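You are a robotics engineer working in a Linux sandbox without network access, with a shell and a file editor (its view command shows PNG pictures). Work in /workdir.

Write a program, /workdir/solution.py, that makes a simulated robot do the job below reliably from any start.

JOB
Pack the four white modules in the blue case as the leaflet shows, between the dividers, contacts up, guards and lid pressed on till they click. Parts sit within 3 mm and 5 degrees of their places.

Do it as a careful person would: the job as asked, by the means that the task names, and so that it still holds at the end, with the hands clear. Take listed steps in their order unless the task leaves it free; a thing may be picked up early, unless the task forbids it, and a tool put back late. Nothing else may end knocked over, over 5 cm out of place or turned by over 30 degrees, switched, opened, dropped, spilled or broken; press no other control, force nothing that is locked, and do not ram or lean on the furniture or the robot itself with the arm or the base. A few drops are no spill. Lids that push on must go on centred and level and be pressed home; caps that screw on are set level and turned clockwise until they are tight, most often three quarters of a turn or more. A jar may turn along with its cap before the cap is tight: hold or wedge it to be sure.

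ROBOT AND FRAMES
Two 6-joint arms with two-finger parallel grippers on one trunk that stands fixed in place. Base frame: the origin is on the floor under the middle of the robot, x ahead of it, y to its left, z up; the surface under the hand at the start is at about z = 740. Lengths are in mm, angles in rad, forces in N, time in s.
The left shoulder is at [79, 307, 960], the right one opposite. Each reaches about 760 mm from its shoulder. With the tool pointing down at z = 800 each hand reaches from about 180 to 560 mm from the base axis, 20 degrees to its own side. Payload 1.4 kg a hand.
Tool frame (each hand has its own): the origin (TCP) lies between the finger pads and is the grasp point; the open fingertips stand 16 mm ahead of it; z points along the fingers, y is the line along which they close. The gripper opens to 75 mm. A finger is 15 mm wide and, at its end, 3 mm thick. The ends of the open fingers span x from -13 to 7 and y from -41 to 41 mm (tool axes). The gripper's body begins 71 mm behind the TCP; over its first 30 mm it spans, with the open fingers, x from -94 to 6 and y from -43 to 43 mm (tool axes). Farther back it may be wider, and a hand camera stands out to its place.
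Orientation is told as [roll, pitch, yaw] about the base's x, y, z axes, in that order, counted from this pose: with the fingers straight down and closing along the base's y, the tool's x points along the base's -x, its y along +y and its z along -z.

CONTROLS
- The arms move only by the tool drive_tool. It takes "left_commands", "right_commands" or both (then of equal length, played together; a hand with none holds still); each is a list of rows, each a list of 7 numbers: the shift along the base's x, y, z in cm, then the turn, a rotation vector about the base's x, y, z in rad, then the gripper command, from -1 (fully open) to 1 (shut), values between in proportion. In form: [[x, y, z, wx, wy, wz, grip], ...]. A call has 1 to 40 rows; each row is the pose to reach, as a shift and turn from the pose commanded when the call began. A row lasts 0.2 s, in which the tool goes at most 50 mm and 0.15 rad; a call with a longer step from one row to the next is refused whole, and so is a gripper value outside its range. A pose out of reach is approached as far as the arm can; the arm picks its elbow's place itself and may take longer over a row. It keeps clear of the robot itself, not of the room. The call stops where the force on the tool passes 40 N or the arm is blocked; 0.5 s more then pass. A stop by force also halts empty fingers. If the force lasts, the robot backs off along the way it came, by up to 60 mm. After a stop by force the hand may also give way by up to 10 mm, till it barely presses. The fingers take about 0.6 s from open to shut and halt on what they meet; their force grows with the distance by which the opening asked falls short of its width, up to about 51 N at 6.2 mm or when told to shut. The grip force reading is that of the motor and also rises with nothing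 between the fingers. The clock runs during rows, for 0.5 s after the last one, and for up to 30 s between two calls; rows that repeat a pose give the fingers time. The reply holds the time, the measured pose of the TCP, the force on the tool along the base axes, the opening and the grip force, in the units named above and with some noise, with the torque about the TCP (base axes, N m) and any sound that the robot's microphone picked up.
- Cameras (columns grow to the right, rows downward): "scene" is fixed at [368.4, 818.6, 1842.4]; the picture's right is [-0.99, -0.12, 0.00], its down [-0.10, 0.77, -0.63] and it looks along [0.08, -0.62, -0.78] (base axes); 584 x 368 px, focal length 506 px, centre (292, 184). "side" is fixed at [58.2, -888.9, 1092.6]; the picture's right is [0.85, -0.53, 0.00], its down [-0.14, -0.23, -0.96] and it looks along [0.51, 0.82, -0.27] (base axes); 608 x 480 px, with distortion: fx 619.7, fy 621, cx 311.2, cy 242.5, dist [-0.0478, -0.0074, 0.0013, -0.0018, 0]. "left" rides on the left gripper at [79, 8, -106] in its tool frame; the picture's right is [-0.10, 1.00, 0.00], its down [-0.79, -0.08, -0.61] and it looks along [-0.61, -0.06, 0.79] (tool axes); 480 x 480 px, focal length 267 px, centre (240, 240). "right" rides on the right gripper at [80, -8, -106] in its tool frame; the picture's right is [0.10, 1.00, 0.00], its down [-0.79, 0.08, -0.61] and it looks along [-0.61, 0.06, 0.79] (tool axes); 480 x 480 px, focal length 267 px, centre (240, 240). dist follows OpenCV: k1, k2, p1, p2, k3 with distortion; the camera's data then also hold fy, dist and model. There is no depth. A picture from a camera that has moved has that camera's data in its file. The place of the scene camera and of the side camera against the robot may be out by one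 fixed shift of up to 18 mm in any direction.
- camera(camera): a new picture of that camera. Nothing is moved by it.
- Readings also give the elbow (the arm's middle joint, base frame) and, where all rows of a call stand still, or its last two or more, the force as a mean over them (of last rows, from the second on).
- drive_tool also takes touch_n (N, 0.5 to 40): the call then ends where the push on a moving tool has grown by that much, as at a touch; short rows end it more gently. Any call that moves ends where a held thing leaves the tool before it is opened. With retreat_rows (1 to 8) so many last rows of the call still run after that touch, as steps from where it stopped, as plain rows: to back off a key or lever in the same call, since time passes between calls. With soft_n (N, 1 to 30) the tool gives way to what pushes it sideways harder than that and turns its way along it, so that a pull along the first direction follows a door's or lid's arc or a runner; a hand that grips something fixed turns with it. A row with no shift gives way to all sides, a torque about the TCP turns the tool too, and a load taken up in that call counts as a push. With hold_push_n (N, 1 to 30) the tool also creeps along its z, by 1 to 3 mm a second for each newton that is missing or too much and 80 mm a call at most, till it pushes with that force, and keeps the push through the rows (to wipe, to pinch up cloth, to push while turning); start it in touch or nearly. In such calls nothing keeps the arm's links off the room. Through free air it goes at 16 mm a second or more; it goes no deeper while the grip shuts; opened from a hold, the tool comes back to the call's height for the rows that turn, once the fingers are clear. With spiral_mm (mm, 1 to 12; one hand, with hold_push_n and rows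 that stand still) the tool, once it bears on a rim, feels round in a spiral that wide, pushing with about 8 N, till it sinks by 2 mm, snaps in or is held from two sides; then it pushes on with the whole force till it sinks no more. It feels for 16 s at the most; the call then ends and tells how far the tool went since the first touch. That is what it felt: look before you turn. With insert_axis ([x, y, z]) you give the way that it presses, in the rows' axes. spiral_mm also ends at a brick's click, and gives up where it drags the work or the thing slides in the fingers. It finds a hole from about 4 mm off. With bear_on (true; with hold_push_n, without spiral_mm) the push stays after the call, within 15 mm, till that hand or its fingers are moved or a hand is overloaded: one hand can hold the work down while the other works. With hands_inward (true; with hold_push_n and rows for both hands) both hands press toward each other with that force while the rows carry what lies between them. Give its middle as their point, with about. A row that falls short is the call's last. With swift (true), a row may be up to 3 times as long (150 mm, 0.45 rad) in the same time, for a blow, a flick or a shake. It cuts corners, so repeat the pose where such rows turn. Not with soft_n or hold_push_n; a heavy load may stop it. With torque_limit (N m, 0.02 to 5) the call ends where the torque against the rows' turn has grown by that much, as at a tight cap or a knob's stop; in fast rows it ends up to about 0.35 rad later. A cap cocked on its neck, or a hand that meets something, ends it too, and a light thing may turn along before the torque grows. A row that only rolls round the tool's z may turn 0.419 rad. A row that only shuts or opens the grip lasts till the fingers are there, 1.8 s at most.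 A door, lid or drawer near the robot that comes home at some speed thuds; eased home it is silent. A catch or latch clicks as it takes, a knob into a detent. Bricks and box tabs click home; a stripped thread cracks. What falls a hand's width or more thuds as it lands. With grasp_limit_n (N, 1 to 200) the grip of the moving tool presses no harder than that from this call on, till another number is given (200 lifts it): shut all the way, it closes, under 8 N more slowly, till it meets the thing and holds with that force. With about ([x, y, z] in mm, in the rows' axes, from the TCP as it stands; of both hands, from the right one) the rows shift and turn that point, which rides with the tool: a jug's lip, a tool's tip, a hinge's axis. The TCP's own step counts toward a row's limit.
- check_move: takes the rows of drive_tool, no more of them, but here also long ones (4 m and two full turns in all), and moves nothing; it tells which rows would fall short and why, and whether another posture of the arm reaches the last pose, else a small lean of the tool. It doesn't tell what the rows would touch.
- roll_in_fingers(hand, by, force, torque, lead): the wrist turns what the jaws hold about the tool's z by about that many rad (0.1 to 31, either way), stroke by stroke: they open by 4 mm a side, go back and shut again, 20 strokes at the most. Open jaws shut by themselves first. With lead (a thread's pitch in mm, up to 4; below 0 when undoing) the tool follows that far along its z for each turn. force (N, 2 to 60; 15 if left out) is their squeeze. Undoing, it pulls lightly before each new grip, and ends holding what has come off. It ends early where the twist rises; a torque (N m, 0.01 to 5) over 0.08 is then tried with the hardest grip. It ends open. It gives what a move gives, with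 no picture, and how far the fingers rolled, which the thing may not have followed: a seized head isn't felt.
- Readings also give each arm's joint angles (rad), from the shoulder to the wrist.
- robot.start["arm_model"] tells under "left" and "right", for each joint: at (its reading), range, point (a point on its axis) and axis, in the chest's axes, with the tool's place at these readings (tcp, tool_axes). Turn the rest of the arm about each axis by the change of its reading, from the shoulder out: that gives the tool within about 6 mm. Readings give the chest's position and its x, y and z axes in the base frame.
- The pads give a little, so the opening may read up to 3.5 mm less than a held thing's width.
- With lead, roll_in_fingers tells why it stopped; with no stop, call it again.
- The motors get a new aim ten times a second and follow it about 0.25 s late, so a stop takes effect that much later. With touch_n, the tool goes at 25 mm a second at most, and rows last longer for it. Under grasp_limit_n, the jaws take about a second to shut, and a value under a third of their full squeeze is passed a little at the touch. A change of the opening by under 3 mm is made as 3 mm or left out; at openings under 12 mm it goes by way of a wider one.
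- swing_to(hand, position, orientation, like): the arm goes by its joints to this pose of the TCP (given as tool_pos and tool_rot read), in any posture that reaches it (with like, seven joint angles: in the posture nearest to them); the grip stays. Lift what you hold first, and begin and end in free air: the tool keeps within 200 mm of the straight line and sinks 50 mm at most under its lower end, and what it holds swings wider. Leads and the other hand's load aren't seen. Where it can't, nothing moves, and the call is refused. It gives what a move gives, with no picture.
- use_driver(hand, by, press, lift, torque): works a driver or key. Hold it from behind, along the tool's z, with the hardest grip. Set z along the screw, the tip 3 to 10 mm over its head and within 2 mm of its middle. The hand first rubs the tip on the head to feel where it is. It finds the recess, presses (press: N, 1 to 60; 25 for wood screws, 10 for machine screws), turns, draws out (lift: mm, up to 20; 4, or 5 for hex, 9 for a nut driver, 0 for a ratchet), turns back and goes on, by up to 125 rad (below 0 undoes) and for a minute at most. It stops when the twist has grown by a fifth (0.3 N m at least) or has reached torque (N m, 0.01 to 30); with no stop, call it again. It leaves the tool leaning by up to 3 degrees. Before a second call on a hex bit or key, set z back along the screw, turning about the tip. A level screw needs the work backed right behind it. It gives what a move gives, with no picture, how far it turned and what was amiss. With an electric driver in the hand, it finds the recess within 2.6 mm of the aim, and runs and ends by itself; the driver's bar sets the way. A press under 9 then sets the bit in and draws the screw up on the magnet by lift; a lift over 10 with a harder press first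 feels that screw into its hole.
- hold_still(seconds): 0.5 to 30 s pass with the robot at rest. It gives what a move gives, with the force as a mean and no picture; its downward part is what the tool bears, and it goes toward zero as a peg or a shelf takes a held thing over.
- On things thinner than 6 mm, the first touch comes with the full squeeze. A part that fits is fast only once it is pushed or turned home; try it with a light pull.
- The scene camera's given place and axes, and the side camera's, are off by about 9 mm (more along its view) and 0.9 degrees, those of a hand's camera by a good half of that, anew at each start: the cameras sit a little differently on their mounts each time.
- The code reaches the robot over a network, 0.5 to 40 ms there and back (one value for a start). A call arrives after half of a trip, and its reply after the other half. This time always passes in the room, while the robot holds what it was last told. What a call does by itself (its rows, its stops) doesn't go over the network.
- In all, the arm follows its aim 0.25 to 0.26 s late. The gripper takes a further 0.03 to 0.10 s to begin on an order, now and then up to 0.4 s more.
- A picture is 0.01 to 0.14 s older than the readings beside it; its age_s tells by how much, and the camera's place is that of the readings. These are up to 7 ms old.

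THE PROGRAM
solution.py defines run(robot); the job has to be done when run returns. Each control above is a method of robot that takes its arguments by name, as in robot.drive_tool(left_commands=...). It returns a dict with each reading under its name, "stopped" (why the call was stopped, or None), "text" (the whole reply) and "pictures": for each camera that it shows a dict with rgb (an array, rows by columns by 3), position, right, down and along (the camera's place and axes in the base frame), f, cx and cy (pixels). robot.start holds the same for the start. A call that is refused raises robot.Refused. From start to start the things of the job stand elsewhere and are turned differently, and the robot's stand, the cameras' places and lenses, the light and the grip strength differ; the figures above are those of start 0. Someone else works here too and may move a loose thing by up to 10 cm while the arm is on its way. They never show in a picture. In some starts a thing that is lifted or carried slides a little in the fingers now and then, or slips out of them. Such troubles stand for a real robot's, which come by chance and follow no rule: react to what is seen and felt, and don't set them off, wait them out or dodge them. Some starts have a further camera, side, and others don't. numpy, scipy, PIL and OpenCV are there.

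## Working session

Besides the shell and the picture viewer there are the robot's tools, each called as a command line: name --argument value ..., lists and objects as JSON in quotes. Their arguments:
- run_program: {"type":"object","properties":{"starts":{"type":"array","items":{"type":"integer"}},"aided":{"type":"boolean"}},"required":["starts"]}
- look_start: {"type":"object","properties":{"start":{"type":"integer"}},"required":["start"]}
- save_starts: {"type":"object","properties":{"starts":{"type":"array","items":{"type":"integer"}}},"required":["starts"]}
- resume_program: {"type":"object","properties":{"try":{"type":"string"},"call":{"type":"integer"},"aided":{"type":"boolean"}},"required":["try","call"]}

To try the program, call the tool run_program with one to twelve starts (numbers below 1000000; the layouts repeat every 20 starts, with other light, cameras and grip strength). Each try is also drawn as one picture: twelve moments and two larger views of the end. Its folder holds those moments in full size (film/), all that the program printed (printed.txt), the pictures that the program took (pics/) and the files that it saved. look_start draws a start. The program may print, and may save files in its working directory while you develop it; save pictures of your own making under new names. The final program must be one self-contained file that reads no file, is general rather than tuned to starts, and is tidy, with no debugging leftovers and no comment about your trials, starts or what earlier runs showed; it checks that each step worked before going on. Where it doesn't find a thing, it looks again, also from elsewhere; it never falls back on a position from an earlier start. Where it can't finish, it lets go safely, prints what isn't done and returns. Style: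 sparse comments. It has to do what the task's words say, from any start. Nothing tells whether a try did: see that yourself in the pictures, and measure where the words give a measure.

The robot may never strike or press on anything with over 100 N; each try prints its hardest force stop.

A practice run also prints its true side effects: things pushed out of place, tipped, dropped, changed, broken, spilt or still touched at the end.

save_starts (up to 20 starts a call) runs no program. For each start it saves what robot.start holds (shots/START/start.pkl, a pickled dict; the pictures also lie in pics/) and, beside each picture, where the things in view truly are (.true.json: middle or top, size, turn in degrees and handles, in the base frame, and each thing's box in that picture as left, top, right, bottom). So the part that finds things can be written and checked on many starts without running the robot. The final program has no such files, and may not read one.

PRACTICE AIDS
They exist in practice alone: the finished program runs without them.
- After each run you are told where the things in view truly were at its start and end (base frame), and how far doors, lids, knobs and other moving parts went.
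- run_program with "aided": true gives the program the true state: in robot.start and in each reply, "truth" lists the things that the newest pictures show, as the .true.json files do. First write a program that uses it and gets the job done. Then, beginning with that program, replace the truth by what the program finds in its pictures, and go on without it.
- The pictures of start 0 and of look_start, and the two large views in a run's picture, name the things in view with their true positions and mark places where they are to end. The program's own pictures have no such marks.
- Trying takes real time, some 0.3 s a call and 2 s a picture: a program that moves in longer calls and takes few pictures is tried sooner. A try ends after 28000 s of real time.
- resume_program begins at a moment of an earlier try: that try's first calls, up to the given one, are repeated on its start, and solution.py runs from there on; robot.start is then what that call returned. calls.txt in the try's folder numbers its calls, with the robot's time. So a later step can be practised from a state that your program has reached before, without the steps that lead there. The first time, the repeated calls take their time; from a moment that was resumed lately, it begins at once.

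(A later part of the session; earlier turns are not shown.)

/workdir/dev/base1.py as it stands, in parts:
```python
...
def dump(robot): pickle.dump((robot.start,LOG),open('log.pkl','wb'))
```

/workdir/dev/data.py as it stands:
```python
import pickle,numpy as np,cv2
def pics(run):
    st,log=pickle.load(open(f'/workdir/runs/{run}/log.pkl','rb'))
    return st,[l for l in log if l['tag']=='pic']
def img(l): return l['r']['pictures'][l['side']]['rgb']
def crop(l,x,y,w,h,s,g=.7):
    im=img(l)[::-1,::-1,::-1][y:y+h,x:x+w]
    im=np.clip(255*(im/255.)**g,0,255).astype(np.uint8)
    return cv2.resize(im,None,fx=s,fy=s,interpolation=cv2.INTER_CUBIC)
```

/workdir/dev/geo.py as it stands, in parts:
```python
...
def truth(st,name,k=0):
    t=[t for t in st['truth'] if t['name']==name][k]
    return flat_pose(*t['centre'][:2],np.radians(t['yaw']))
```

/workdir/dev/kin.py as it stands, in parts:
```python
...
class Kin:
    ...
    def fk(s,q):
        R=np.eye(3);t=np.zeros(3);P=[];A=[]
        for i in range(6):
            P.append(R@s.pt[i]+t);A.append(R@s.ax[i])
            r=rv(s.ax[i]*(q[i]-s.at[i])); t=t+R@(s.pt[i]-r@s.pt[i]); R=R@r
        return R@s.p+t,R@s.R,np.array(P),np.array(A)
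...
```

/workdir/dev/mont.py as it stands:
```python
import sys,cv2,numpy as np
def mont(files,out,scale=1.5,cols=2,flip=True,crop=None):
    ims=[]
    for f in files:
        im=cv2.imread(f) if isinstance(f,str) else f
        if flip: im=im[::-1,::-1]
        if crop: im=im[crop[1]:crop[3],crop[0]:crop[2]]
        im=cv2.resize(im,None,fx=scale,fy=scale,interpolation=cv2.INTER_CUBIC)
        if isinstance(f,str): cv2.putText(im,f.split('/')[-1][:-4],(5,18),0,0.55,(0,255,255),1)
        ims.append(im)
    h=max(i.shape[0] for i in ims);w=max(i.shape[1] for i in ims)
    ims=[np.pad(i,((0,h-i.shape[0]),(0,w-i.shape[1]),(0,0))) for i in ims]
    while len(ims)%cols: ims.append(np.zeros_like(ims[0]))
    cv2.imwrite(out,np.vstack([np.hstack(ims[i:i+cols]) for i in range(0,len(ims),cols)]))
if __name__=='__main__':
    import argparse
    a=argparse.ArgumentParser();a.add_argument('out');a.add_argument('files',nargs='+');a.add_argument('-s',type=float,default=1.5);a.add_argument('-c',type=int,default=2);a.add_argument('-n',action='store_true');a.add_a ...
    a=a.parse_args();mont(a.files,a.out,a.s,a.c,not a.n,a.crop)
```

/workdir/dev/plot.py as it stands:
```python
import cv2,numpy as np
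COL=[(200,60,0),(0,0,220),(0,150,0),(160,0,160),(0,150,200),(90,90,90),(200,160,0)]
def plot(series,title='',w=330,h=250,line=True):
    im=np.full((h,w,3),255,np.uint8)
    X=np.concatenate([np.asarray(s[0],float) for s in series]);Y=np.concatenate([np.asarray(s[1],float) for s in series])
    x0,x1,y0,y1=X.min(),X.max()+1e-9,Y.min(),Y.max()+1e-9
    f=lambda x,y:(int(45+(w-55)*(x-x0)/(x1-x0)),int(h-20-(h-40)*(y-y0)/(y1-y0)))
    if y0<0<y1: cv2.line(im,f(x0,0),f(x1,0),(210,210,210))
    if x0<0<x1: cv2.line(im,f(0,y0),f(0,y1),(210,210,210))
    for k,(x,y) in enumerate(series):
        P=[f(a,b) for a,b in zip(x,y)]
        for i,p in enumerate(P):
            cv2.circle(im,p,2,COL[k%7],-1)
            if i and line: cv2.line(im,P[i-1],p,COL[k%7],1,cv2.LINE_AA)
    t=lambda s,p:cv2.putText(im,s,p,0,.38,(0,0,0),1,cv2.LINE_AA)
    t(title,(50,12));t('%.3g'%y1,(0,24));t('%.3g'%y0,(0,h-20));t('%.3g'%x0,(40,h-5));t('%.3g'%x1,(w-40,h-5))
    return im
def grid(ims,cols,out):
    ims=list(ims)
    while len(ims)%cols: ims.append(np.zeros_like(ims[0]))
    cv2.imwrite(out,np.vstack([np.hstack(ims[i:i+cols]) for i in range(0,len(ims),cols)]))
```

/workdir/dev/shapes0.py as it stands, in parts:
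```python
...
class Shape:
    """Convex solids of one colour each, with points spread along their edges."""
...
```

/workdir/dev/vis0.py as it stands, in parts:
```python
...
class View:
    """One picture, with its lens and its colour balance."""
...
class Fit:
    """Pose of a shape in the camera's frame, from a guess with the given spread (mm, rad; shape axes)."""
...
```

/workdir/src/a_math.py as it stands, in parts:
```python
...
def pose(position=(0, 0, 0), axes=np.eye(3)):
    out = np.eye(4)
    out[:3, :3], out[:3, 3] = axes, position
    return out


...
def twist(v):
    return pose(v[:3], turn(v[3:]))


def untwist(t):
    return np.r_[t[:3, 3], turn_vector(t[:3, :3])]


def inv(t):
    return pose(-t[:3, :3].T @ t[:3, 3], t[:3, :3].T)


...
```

View /workdir/view/a.png

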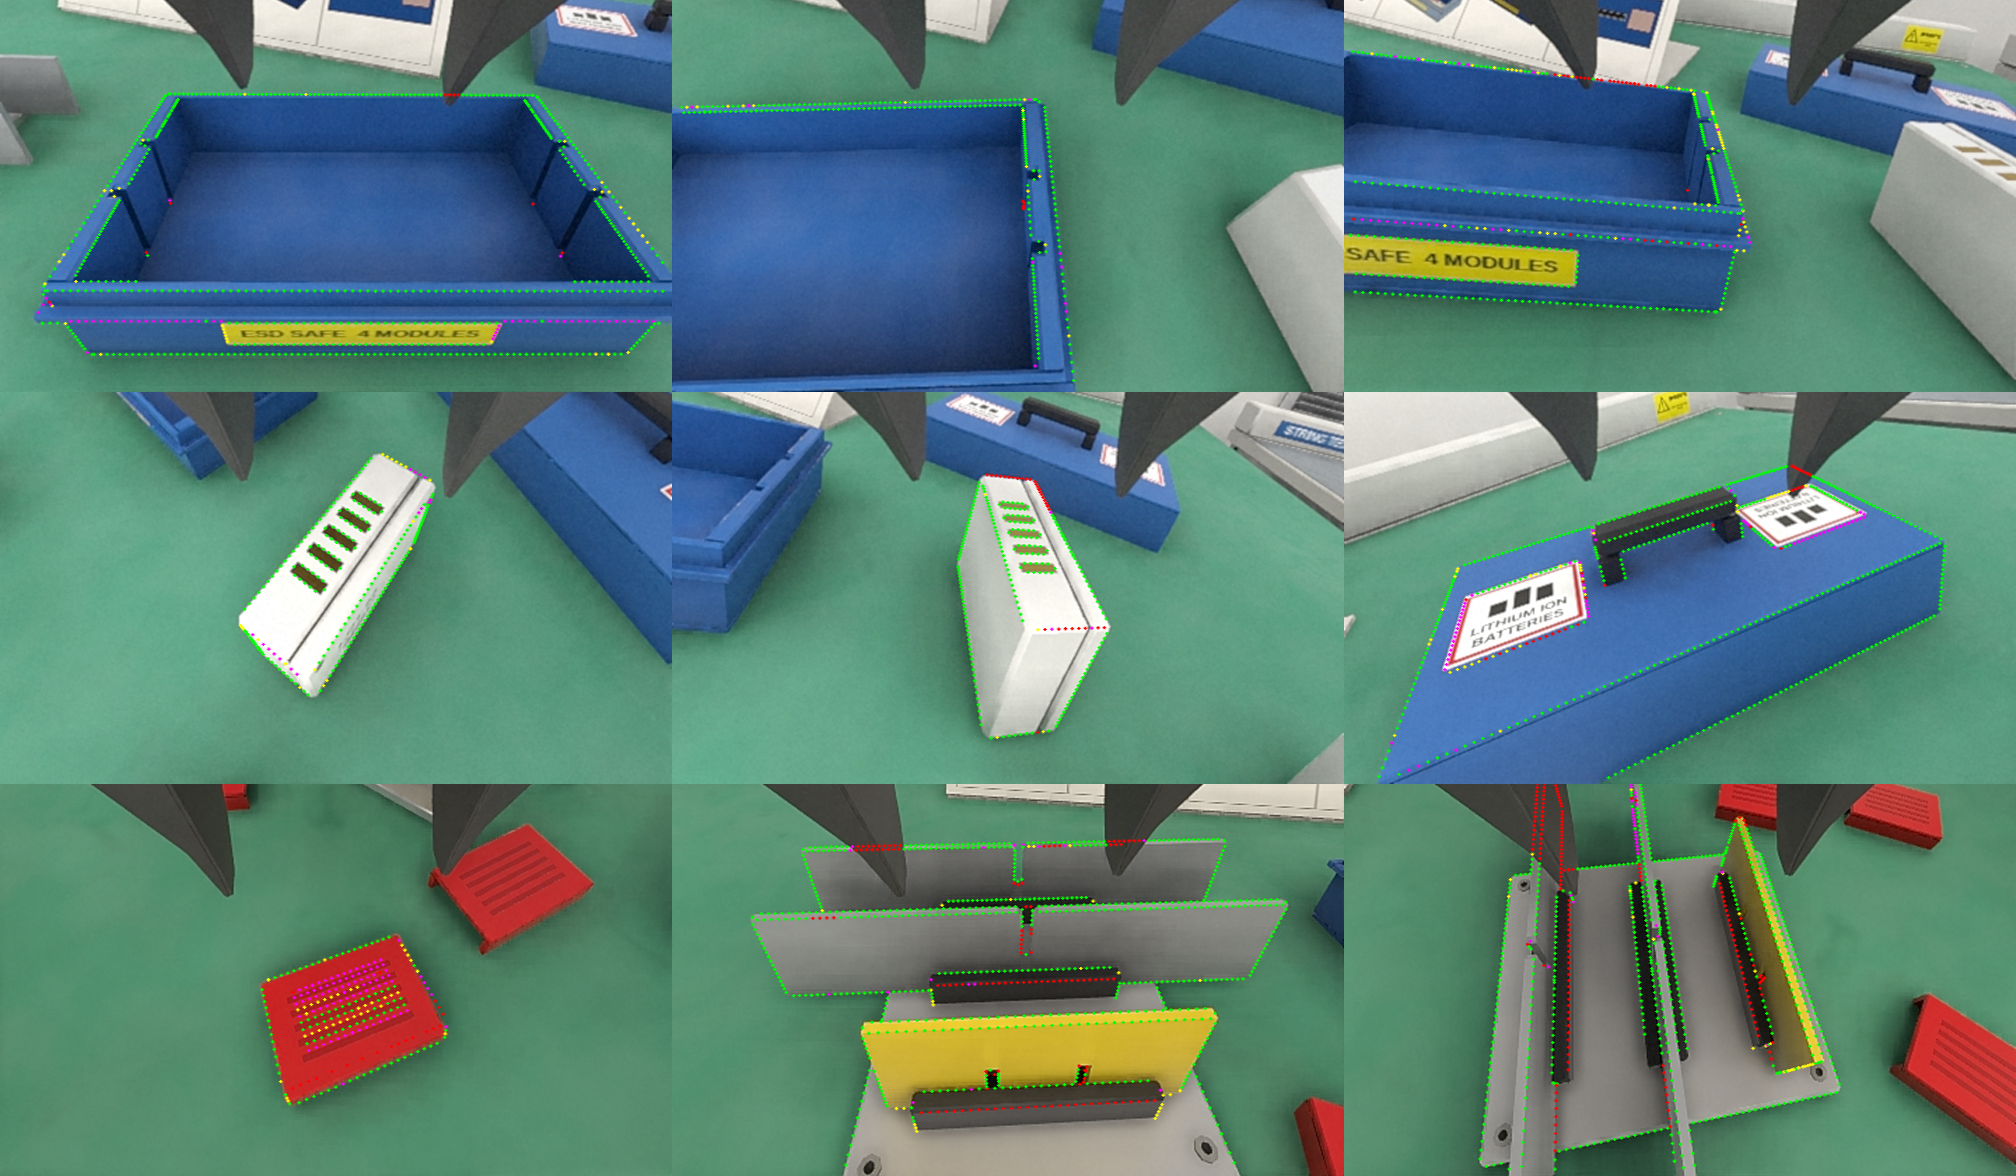

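```bash
cd /workdir; cat > dev/t2.py <<'EOF'
import sys,time;sys.path.insert(0,'dev')
from geo import *
from kin import Kin
from plot import *
from scipy.optimize import least_squares
st,A=pics('008_start11');sb,B=pics('008_start10')
def collect(P,st,items):
    out=[]
    for l in P:
        for pre,sh,T,k in items:
            if l['name'].startswith(pre):
                v=View(l['r']['pictures'][l['side']])
                f=Fit(v,sh,inv(v.given)@T,[15,15,10,.06,.06,.06],reaches=(30,20,14,8,4,2,2))
                if f.share>.6: out.append(dict(name=l['name'],q=l['q'],given=v.given,M=f.pose,T=T,k=k,info=f.information,side=l['side']))
    return out
S=lambda fn,n:Shape(fn(pickle.load(open(f'dev/cal_{n}.pkl','rb'))[0]))
c=S(case,'case')
DA=collect(A,st,[('case',c,truth(st,'transit case'),0),('play',c,truth(st,'transit case'),0),('module',S(module,'module'),truth(st,'white module',1),1),('lid',S(lid,'lid'),truth(st,'case lid'),2)])
DB=collect(B,sb,[('rack',S(rack,'rack'),truth(sb,'long divider',0),0)])
pickle.dump((DA,DB),open('dev/kd.pkl','wb'))
EOF
python3 dev/t2.py; cat > dev/t3.py <<'EOF'
import sys,time;sys.path.insert(0,'dev')
from geo import *
from kin import Kin
from plot import *
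from scipy.optimize import least_squares
DA,DB=pickle.load(open('dev/kd.pkl','rb'))
st,_=pics('008_start11');sb,_=pics('008_start10')
ims=[]
for D,s,side in((DA,st,'right'),(DB,sb,'left')):
    K=Kin(s,side);F=lambda q:pose(*K.fk(q)[:2])
    X0=inv(F(D[0]['q']))@D[0]['given'];print(X0.round(3))
    def grav(q):
        p,R,P,A=K.fk(q);cs=[(P[1]+P[2])/2,(P[2]+P[3])/2,P[3],P[4],p+R@[-44,0,-100]];ms=[1.47,.98,.47,.4,.8]
        return np.array([sum(np.cross(c-P[j],[0,0,-9.81e-3*m])@A[j] for i,(c,m) in enumerate(zip(cs,ms)) if i+1>=j) for j in range(6)])
    for d in D:d['g']=grav(d['q'])
    def res(x,raw=False):
        out=[]
        for d in D:
            T=d['T']@twist([x[18+3*d['k']],x[19+3*d['k']],0,0,0,x[20+3*d['k']]])
            C=F(d['q']+x[:6]+x[12:18]*d['g'])@X0@twist(x[6:12])
            e=untwist(inv(T)@C@d['M'])
            out.append(e if raw else np.linalg.cholesky(np.linalg.inv(np.linalg.inv(d['info'])+np.diag([.3]*3+[1e-5]*3))).T@e)
        if raw: return np.array(out)
        return np.r_[np.concatenate(out),x/np.r_[[.05]*6,[3]*3,[.006]*3,[.01]*6,[.3,.3,.005]*3]]
    r=least_squares(res,np.zeros(27),loss='soft_l1',x_scale='jac');x=r.x
    print('offs mrad',x[:6]*1000,'mount',x[6:9],x[9:12]*1000,'flex',x[12:18]*1000,'g',D[0]['g'])
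    E=res(x,True)*[1,1,1,1e3,1e3,1e3]
    for d,e in zip(D,E):
        if not d['name'].startswith('play'): print(d['name'],e,d['q'])
    if side=='right':
        for j in range(6):
            S=[]
            dd=[d for d in D if d['name']==f'play{j}']
            EE=[]
            for d in dd:
                T=d['T']@twist([x[18],x[19],0,0,0,x[20]])
                f=lambda q:np.linalg.cholesky(d['info']).T@untwist(inv(T)@F(q)@X0@twist(x[6:12])@d['M'])
                q0=d['q']+x[:6]+x[12:18]*d['g']
                EE.append(least_squares(f,q0).x-q0)
            EE=np.array(EE)*1000
            ims.append(plot([([1000*d['q'][j] for d in dd],EE[:,k]) for k in [j]+[k for k in range(6) if k!=j]][:1],f'j{j}'))
            print(j,EE.std(0))
grid(ims,3,'view/a.png')
EOF
python3 dev/t3.py
```

```text
[[   0.1    -0.79   -0.61   79.3 ]
 [   0.99    0.08    0.06   -7.81]
 [  -0.     -0.61    0.79 -106.08]
 [   0.      0.      0.      1.  ]]
offs mrad [ -6.28 -78.53  61.42 -51.75   6.45  67.3 ] mount [ 2.26 -3.62  2.54] [-5.42  8.2   4.07] flex [-0.    3.2  -1.97 13.18 -0.01 -0.  ] g [ 0.   11.57  5.5   0.15  0.01  0.  ]
case [ 1.63  0.6  -0.06 -2.9   3.7  -2.16] [-0.02  0.77  1.06  1.31  1.56 -0.01]
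case [ 1.68 -0.33  0.16  5.    0.59 -3.  ] [-0.02  0.46  1.8   0.55  1.56 -0.01]
case [-0.25  0.07  0.03 -0.6   2.14  2.58] [ 0.06  0.74  1.19  1.2   1.56 -0.63]
case [ 0.06 -0.26 -0.39 -0.47  8.94  2.16] [ 0.12  0.62  1.44  1.11  1.56 -1.37]
case [ 0.3  -0.94 -0.6  -4.99  8.12  1.59] [ 0.14  0.62  1.51  0.99  1.56 -1.37]
case [ 1.1  -0.18 -0.48  9.4   3.13  1.56] [ 0.14  0.19  1.99  0.72  1.6  -1.55]
case [-0.2  -0.04  0.34 -2.73  6.83 -1.66] [-0.1   0.75  1.17  1.21  1.58  0.58]
case [-0.45  0.14  0.89  1.77  0.93 -4.95] [-0.16  0.63  1.43  1.11  1.58  1.32]
case [-0.98 -0.51  0.28 -5.61  0.26 -3.51] [-0.19  0.63  1.49  1.    1.58  1.32]
case [-0.93 -0.77  0.08  0.67  3.16  0.74] [-0.21  0.3   2.13  0.31  1.5   1.01]
case [-0.96  4.83 -2.98 46.15  8.3   7.58] [-0.21  0.99  0.91  1.23  1.56 -0.19]
case [-0.27  0.55 -0.54 10.65 -5.81  1.11] [-0.21  0.29  2.21  0.06  1.59 -0.2 ]
case [-0.49  1.35 -0.15 11.67 -1.92 -5.36] [0.16 0.96 0.95 1.21 1.58 0.15]
case [-0.46  0.22 -0.85  9.84  4.99 -0.67] [0.16 0.28 2.22 0.06 1.56 0.16]
case [ 2.46 -0.21  0.08 -1.03 -0.48 -4.32] [ 0.08  0.73  1.23  1.16  1.56 -0.71]
module [  1.63  -0.91  -0.27 -12.67  12.07  -2.15] [-0.49  1.01  0.78  1.33  1.57 -0.49]
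module [ -7.41   0.54  -0.72  -5.58 -23.3   -6.39] [-0.41  0.86  1.16  1.15  1.57 -1.19]
module [-0.05  0.86  0.13 -2.61  9.33  2.68] [-0.4   0.73  1.38  1.06  1.57 -1.59]
module [-0.3  -0.26  0.24 -5.47  6.91 -6.96] [-0.7   0.69  1.46  0.85  1.56  0.98]
module [ 1.61  0.67 -0.24 -0.63  5.19  1.03] [-0.69  1.03  0.78  1.4   1.57  1.  ]
module [  0.25  -0.04   0.39 -10.37  -1.33   2.84] [-0.46  0.41  1.93  0.3   1.61 -0.45]
lid [-1.66 -0.77 -0.36 -2.91  0.78  1.72] [-0.43  0.83  0.99  0.77  1.61 -0.44]
lid [-0.23  0.53 -0.56 -6.09 -1.16  0.78] [-0.41  0.99  0.94  0.62  1.61 -0.43]
lid [ 0.69  0.36 -0.79 -8.99 -3.04  2.01] [-0.35  1.05  0.77  0.88  1.61 -1.15]
lid [-0.26  1.16 -0.35 -2.56 -0.09  2.71] [-0.35  1.06  0.73  0.98  1.61 -1.54]
lid [ 1.54 -0.01  0.81 -2.81 -3.91 -5.98] [-0.51  0.99  0.97  0.62  1.56  0.28]
lid [ 0.61  0.33 -0.02 -7.15 -4.49 -7.99] [-0.58  1.06  0.74  0.89  1.54  1.12]
0 [2.22 1.51 2.63 2.37 1.51 1.39]
1 [0.42 2.49 3.84 3.32 0.73 0.48]
2 [0.99 2.66 4.23 3.21 1.51 1.99]
3 [1.57 1.54 2.63 2.34 2.54 2.26]
4 [1.26 1.41 2.35 1.89 2.17 1.87]
5 [0.65 1.43 2.37 1.87 1.01 1.35]
[[  -0.1    -0.79   -0.61   80.1 ]
 [   0.99   -0.08   -0.06    6.68]
 [   0.     -0.61    0.79 -105.89]
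 [   0.      0.      0.      1.  ]]
offs mrad [-3.81 74.18 -0.18 42.7  14.06 31.09] mount [0.29 5.2  1.18] [12.71  3.08  1.57] flex [-0.   -1.91 -8.95 -9.72 -0.74  0.  ] g [ 0.   12.83  5.74  0.4  -0.   -0.  ]
rack [ 0.61 -0.73 -0.74  2.17 -2.66 -1.87] [0.12 0.94 0.81 1.21 1.58 0.14]
rack [ 0.78 -1.38 -0.75  3.16 -2.68 -2.87] [0.12 1.1  0.68 1.19 1.58 0.13]
rack [ 0.29  0.91  0.67  3.83 -2.28  0.5 ] [0.12 0.75 1.42 0.58 1.57 0.13]
rack [-0.87 -0.28 -0.73  0.5   0.73  3.13] [ 0.12  0.45  2.06 -0.12  1.56  0.13]
rack [-0.92 -0.5  -0.92 -1.2  -3.21  2.9 ] [0.05 1.13 0.58 1.33 1.56 0.73]
rack [-0.49  0.22 -0.09 -0.56 -5.31  3.29] [0.01 1.05 0.82 1.3  1.57 1.39]
rack [ 0.69 -0.73  0.58  5.03  0.64 -3.83] [ 0.21  1.04  0.82  1.14  1.58 -0.47]
rack [ 0.9  -0.33  0.33 -1.25  2.04 -5.65] [ 0.27  1.19  0.51  1.41  1.57 -1.12]
rack [ 1.01  0.35  0.48  4.98  0.26 -6.23] [ 0.28  1.05  0.86  1.26  1.57 -1.39]
rack [-2.88  0.05  0.36  1.34  1.49 -0.2 ] [ 0.27  1.04  0.73  1.4   1.57 -1.42]
rack [-0.34  0.72  0.24 -1.88 -2.5   3.74] [0.14 0.63 1.61 0.58 1.57 0.13]
rack [-1.46 -0.09 -0.71  8.22 -0.88  1.63] [0.12 0.97 0.95 0.85 1.57 0.12]
```

```bash
cd /workdir; cat >> dev/t3.py <<'EOF'
print()
EOF
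python3 - <<'EOF'
import re
s=open('dev/t3.py').read()
s=s.replace("            print(j,EE.std(0))","""            print(j,'q',np.array([1000*(d['q'][j]-dd[-1]['q'][j]) for d in dd]).round(0))
            J=[]
            for d in dd:
                T=d['T']@twist([x[18],x[19],0,0,0,x[20]])
                q0=d['q']+x[:6]+x[12:18]*d['g']+EE.mean(0)/1000
                f=lambda a:np.linalg.cholesky(d['info']).T@untwist(inv(T)@F(q0+a*np.eye(6)[j])@X0@twist(x[6:12])@d['M'])
                J.append(least_squares(f,[0.]).x[0]*1000)
            print('   e',np.array(J).round(1))""").replace("if not d['name'].startswith('play'): print","if 0: print")
exec(s)
EOF
```

```text
[[   0.1    -0.79   -0.61   79.3 ]
 [   0.99    0.08    0.06   -7.81]
 [  -0.     -0.61    0.79 -106.08]
 [   0.      0.      0.      1.  ]]
offs mrad [ -6.28 -78.53  61.42 -51.75   6.45  67.3 ] mount [ 2.26 -3.62  2.54] [-5.42  8.2   4.07] flex [-0.    3.2  -1.97 13.18 -0.01 -0.  ] g [ 0.   11.57  5.5   0.15  0.01  0.  ]
0 q [ 22.  40.  33.   6. -14. -34. -21.   0.]
   e [-2.1 -2.4  3.7  2.6  2.5  1.7 -3.2 -2.7]
1 q [ 46.  79.  76.  47.  -1. -32. -31.   0.]
   e [-1.6 -0.2  1.   0.7  0.8  0.7 -0.3 -0.3]
2 q [ 21.  60.  58.  29.  -7. -28. -21.   0.]
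   e [-1.1 -0.6  0.2  0.5  0.4  0.5  0.4 -0.6]
3 q [ 31.  60.  55.  25.  -7. -33. -28.   0.]
   e [-1.4 -1.5  0.   0.7  1.1  1.  -0.   0.1]
4 q [ 36.  72.  63.  26. -10. -40. -31.   0.]
   e [-2.8 -4.2  0.8  2.   2.1  3.7 -1.1 -0.7]
5 q [ 35.  69.  63.  33.  -5. -45. -33.   0.]
   e [-1.5 -0.9 -0.3  1.5  0.8  1.6 -0.7 -0.7]
[[  -0.1    -0.79   -0.61   80.1 ]
 [   0.99   -0.08   -0.06    6.68]
 [   0.     -0.61    0.79 -105.89]
 [   0.      0.      0.      1.  ]]
offs mrad [-3.81 74.18 -0.18 42.7  14.06 31.09] mount [0.29 5.2  1.18] [12.71  3.08  1.57] flex [-0.   -1.91 -8.95 -9.72 -0.74  0.  ] g [ 0.   12.83  5.74  0.4  -0.   -0.  ]
```

```bash
cd /workdir; python3 - <<'EOF'
import sys;sys.path.insert(0,'dev')
from data import *
from mont import mont
_,A=pics('008_start11');_,B=pics('008_start10')
ims=[]
for l in (B[20],B[23],B[25]):
    im=crop(l,40,60,400,240,2.5,.45)
    for x in range(40,440,20):
        cv2.line(im,(int((x-40)*2.5),0),(int((x-40)*2.5),6),(0,255,255));cv2.putText(im,str(x),(int((x-40)*2.5)-10,16),0,.33,(0,255,255))
    for y in range(80,300,20):
        cv2.line(im,(0,int((y-60)*2.5)),(6,int((y-60)*2.5)),(0,255,255));cv2.putText(im,str(y),(8,int((y-60)*2.5)+3),0,.33,(0,255,255))
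    ims.append(im)
ims.append(np.hstack([crop(B[20],125,230,50,60,10,.5),crop(B[20],275,230,50,60,10,.5)]))
mont(ims,'view/a.png',1,2,False)
st,log=pickle.load(open('runs/008_start10/log.pkl','rb'))
print([(l['r']['left_gripper_width'],l['r']['left_finger_force']) for l in log[-18:] if l['tag']!='pic'])
EOF
```

```text
[(74.9, 0.1), (74.9, 0.1), (56.1, 0.1), (56.1, 0.0), (38.0, 0.1), (38.0, 0.1), (19.1, 0.0), (19.1, 0.1), (4.0, 0.1), (4.0, 0.0), (0.0, 38.4), (0.0, 38.9)]
```

View /workdir/view/a.png

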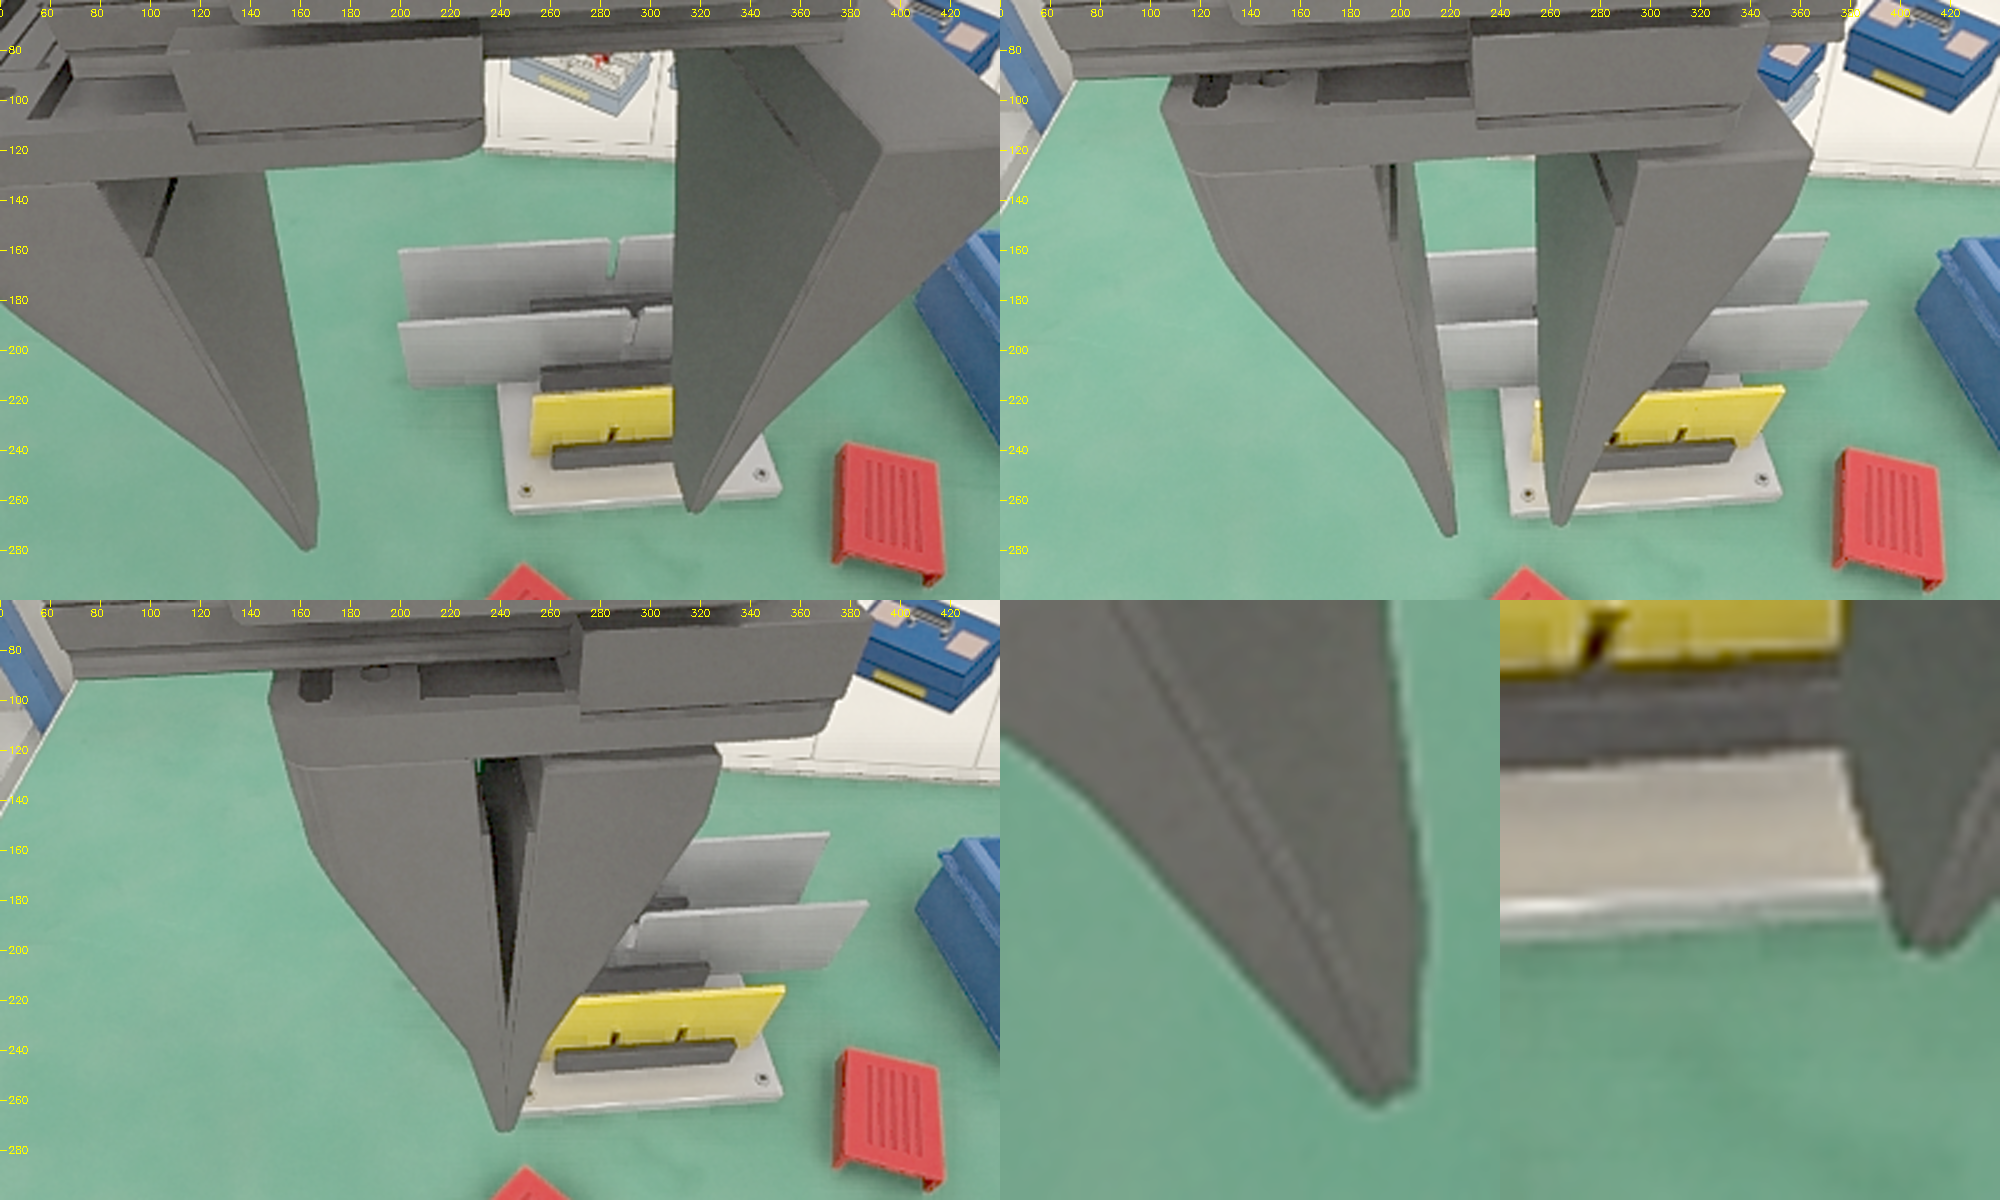

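```bash
cd /workdir; ls; ls dev src runs; cat src/a_math.py; cat dev/shapes0.py
```

```text
dev
pics
runs
shots
solution.py
src
start0
view
dev:
an1.py
an2.py
base0.py
base1.py
cal_case.pkl
cal_guard.pkl
cal_lid.pkl
cal_module.pkl
cal_rack.pkl
calib.py
data.py
geo.py
kd.pkl
kin.py
mont.py
plot.py
shapes0.py
t1.py
t2.py
t3.py
vis0.py

runs:
002_start1
003_start0
004_start0
004_start1
005_start11
006_start11
007_start10
007_start11
008_start10
008_start11

src:
a_math.py
"""Packs four modules in the transit case: dividers, modules, guards, lid."""
import itertools

import cv2
import numpy as np
from scipy.spatial import ConvexHull
from scipy.spatial.transform import Rotation

TABLE = 740.0
DOWN = np.diag([-1.0, 1.0, -1.0])
norm = np.linalg.norm


def turn(vector):
    return cv2.Rodrigues(np.array(vector, float))[0]


def turn_vector(matrix):
    return Rotation.from_matrix(matrix).as_rotvec()


def pose(position=(0, 0, 0), axes=np.eye(3)):
    out = np.eye(4)
    out[:3, :3], out[:3, 3] = axes, position
    return out


def flat_pose(x, y, yaw, z=TABLE):
    return pose((x, y, z), turn((0, 0, yaw)))


def twist(v):
    return pose(v[:3], turn(v[3:]))


def untwist(t):
    return np.r_[t[:3, 3], turn_vector(t[:3, :3])]


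def inv(t):
    return pose(-t[:3, :3].T @ t[:3, 3], t[:3, :3].T)


def apply(t, points):
    return np.asarray(points, float) @ t[:3, :3].T + t[:3, 3]


def yaw_of(t):
    return np.arctan2(t[1, 0], t[0, 0])


def wrap(angle, period=2 * np.pi):
    return (angle + period / 2) % period - period / 2
GREEN, BLUE, RED, YELLOW, WHITE, GREY, BLACK, BROWN, WINE, HAND = range(10)


def box(x, y, z):
    """Corners of a box; a single number stands for a span about zero."""
    spans = [(-s, s) if np.isscalar(s) else s for s in (x, y, z)]
    return np.array(list(itertools.product(*spans)), float)


def both(solids, axis):
    flip = np.where(np.arange(3) == axis, -1, 1)
    return solids + [(corners * flip, colour) for corners, colour in solids]


class Shape:
    """Convex solids of one colour each, with points spread along their edges."""

    def __init__(self, solids, spacing=2.5):
        faces, points, tangents, self.index = [], [], [], []
        base = 0
        for corners, _ in solids:
            planes = ConvexHull(corners).equations
            planes = planes[np.unique(planes.round(4) + 0.0, axis=0, return_index=True)[1]]
            faces.append(planes)
            on = np.abs(corners @ planes[:, :3].T + planes[:, 3]) < 1e-3
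            for i, j in itertools.combinations(range(len(corners)), 2):
                edge = corners[j] - corners[i]
                length = norm(edge)
                if (on[i] & on[j]).sum() > 1 and length > 2.9:
                    count = max(1, int((length - 1.5) / spacing))
                    for t in 0.5 + (np.arange(count) - (count - 1) / 2) * spacing / length:
                        points.append(corners[i] + t * edge)
                        tangents.append(edge / length)
                        self.index.append((base + i, base + j, t))
            base += len(corners)
        most = max(map(len, faces))
        self.planes = np.array([np.vstack([f] + [f[:1]] * (most - len(f))) for f in faces], np.float32)
        self.colours = np.array([colour for _, colour in solids])
        self.solids = [corners for corners, _ in solids]
        self.corners = np.vstack(self.solids)
        points = np.array(points)
        buried = ((np.einsum('spk,nk->nsp', self.planes[..., :3], points) + self.planes[..., 3]).max(2) < -0.1).any(1)
        self.points, self.tangents = points[~buried], np.array(tangents)[~buried]
        self.index = np.array(self.index)[~buried]
        self.centre = (self.corners.min(0) + self.corners.max(0)) / 2
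        self.radius = norm(self.corners - self.centre, axis=1).max()

    def cast(self, origin, rays):
        """Depth, colour and surface normal where rays from one origin first meet the shape."""
        depth, colour, normal = np.full(len(rays), np.inf), np.zeros(len(rays), int), np.zeros((len(rays), 3))
        near = np.flatnonzero(norm(np.cross(rays, self.centre - origin), axis=1) < self.radius * norm(rays, axis=1))
        slope = np.einsum('spk,nk->pns', self.planes[..., :3], rays[near].astype(np.float32)) + 1e-9
        t = -(self.planes[..., :3] @ origin + self.planes[..., 3]).T[:, None].astype(np.float32) / slope
        entries = np.where(slope < 0, t, -np.inf)
        enter, leave = entries.max(0), np.where(slope > 0, t, np.inf).min(0)
        enter[(enter >= leave) | (enter < 0)] = np.inf
        solid, rows = enter.argmin(1), np.arange(len(near))
        depth[near], colour[near] = enter[rows, solid], self.colours[solid]
        normal[near] = self.planes[solid, entries[:, rows, solid].argmax(0), :3]
        return depth, colour, normal
```

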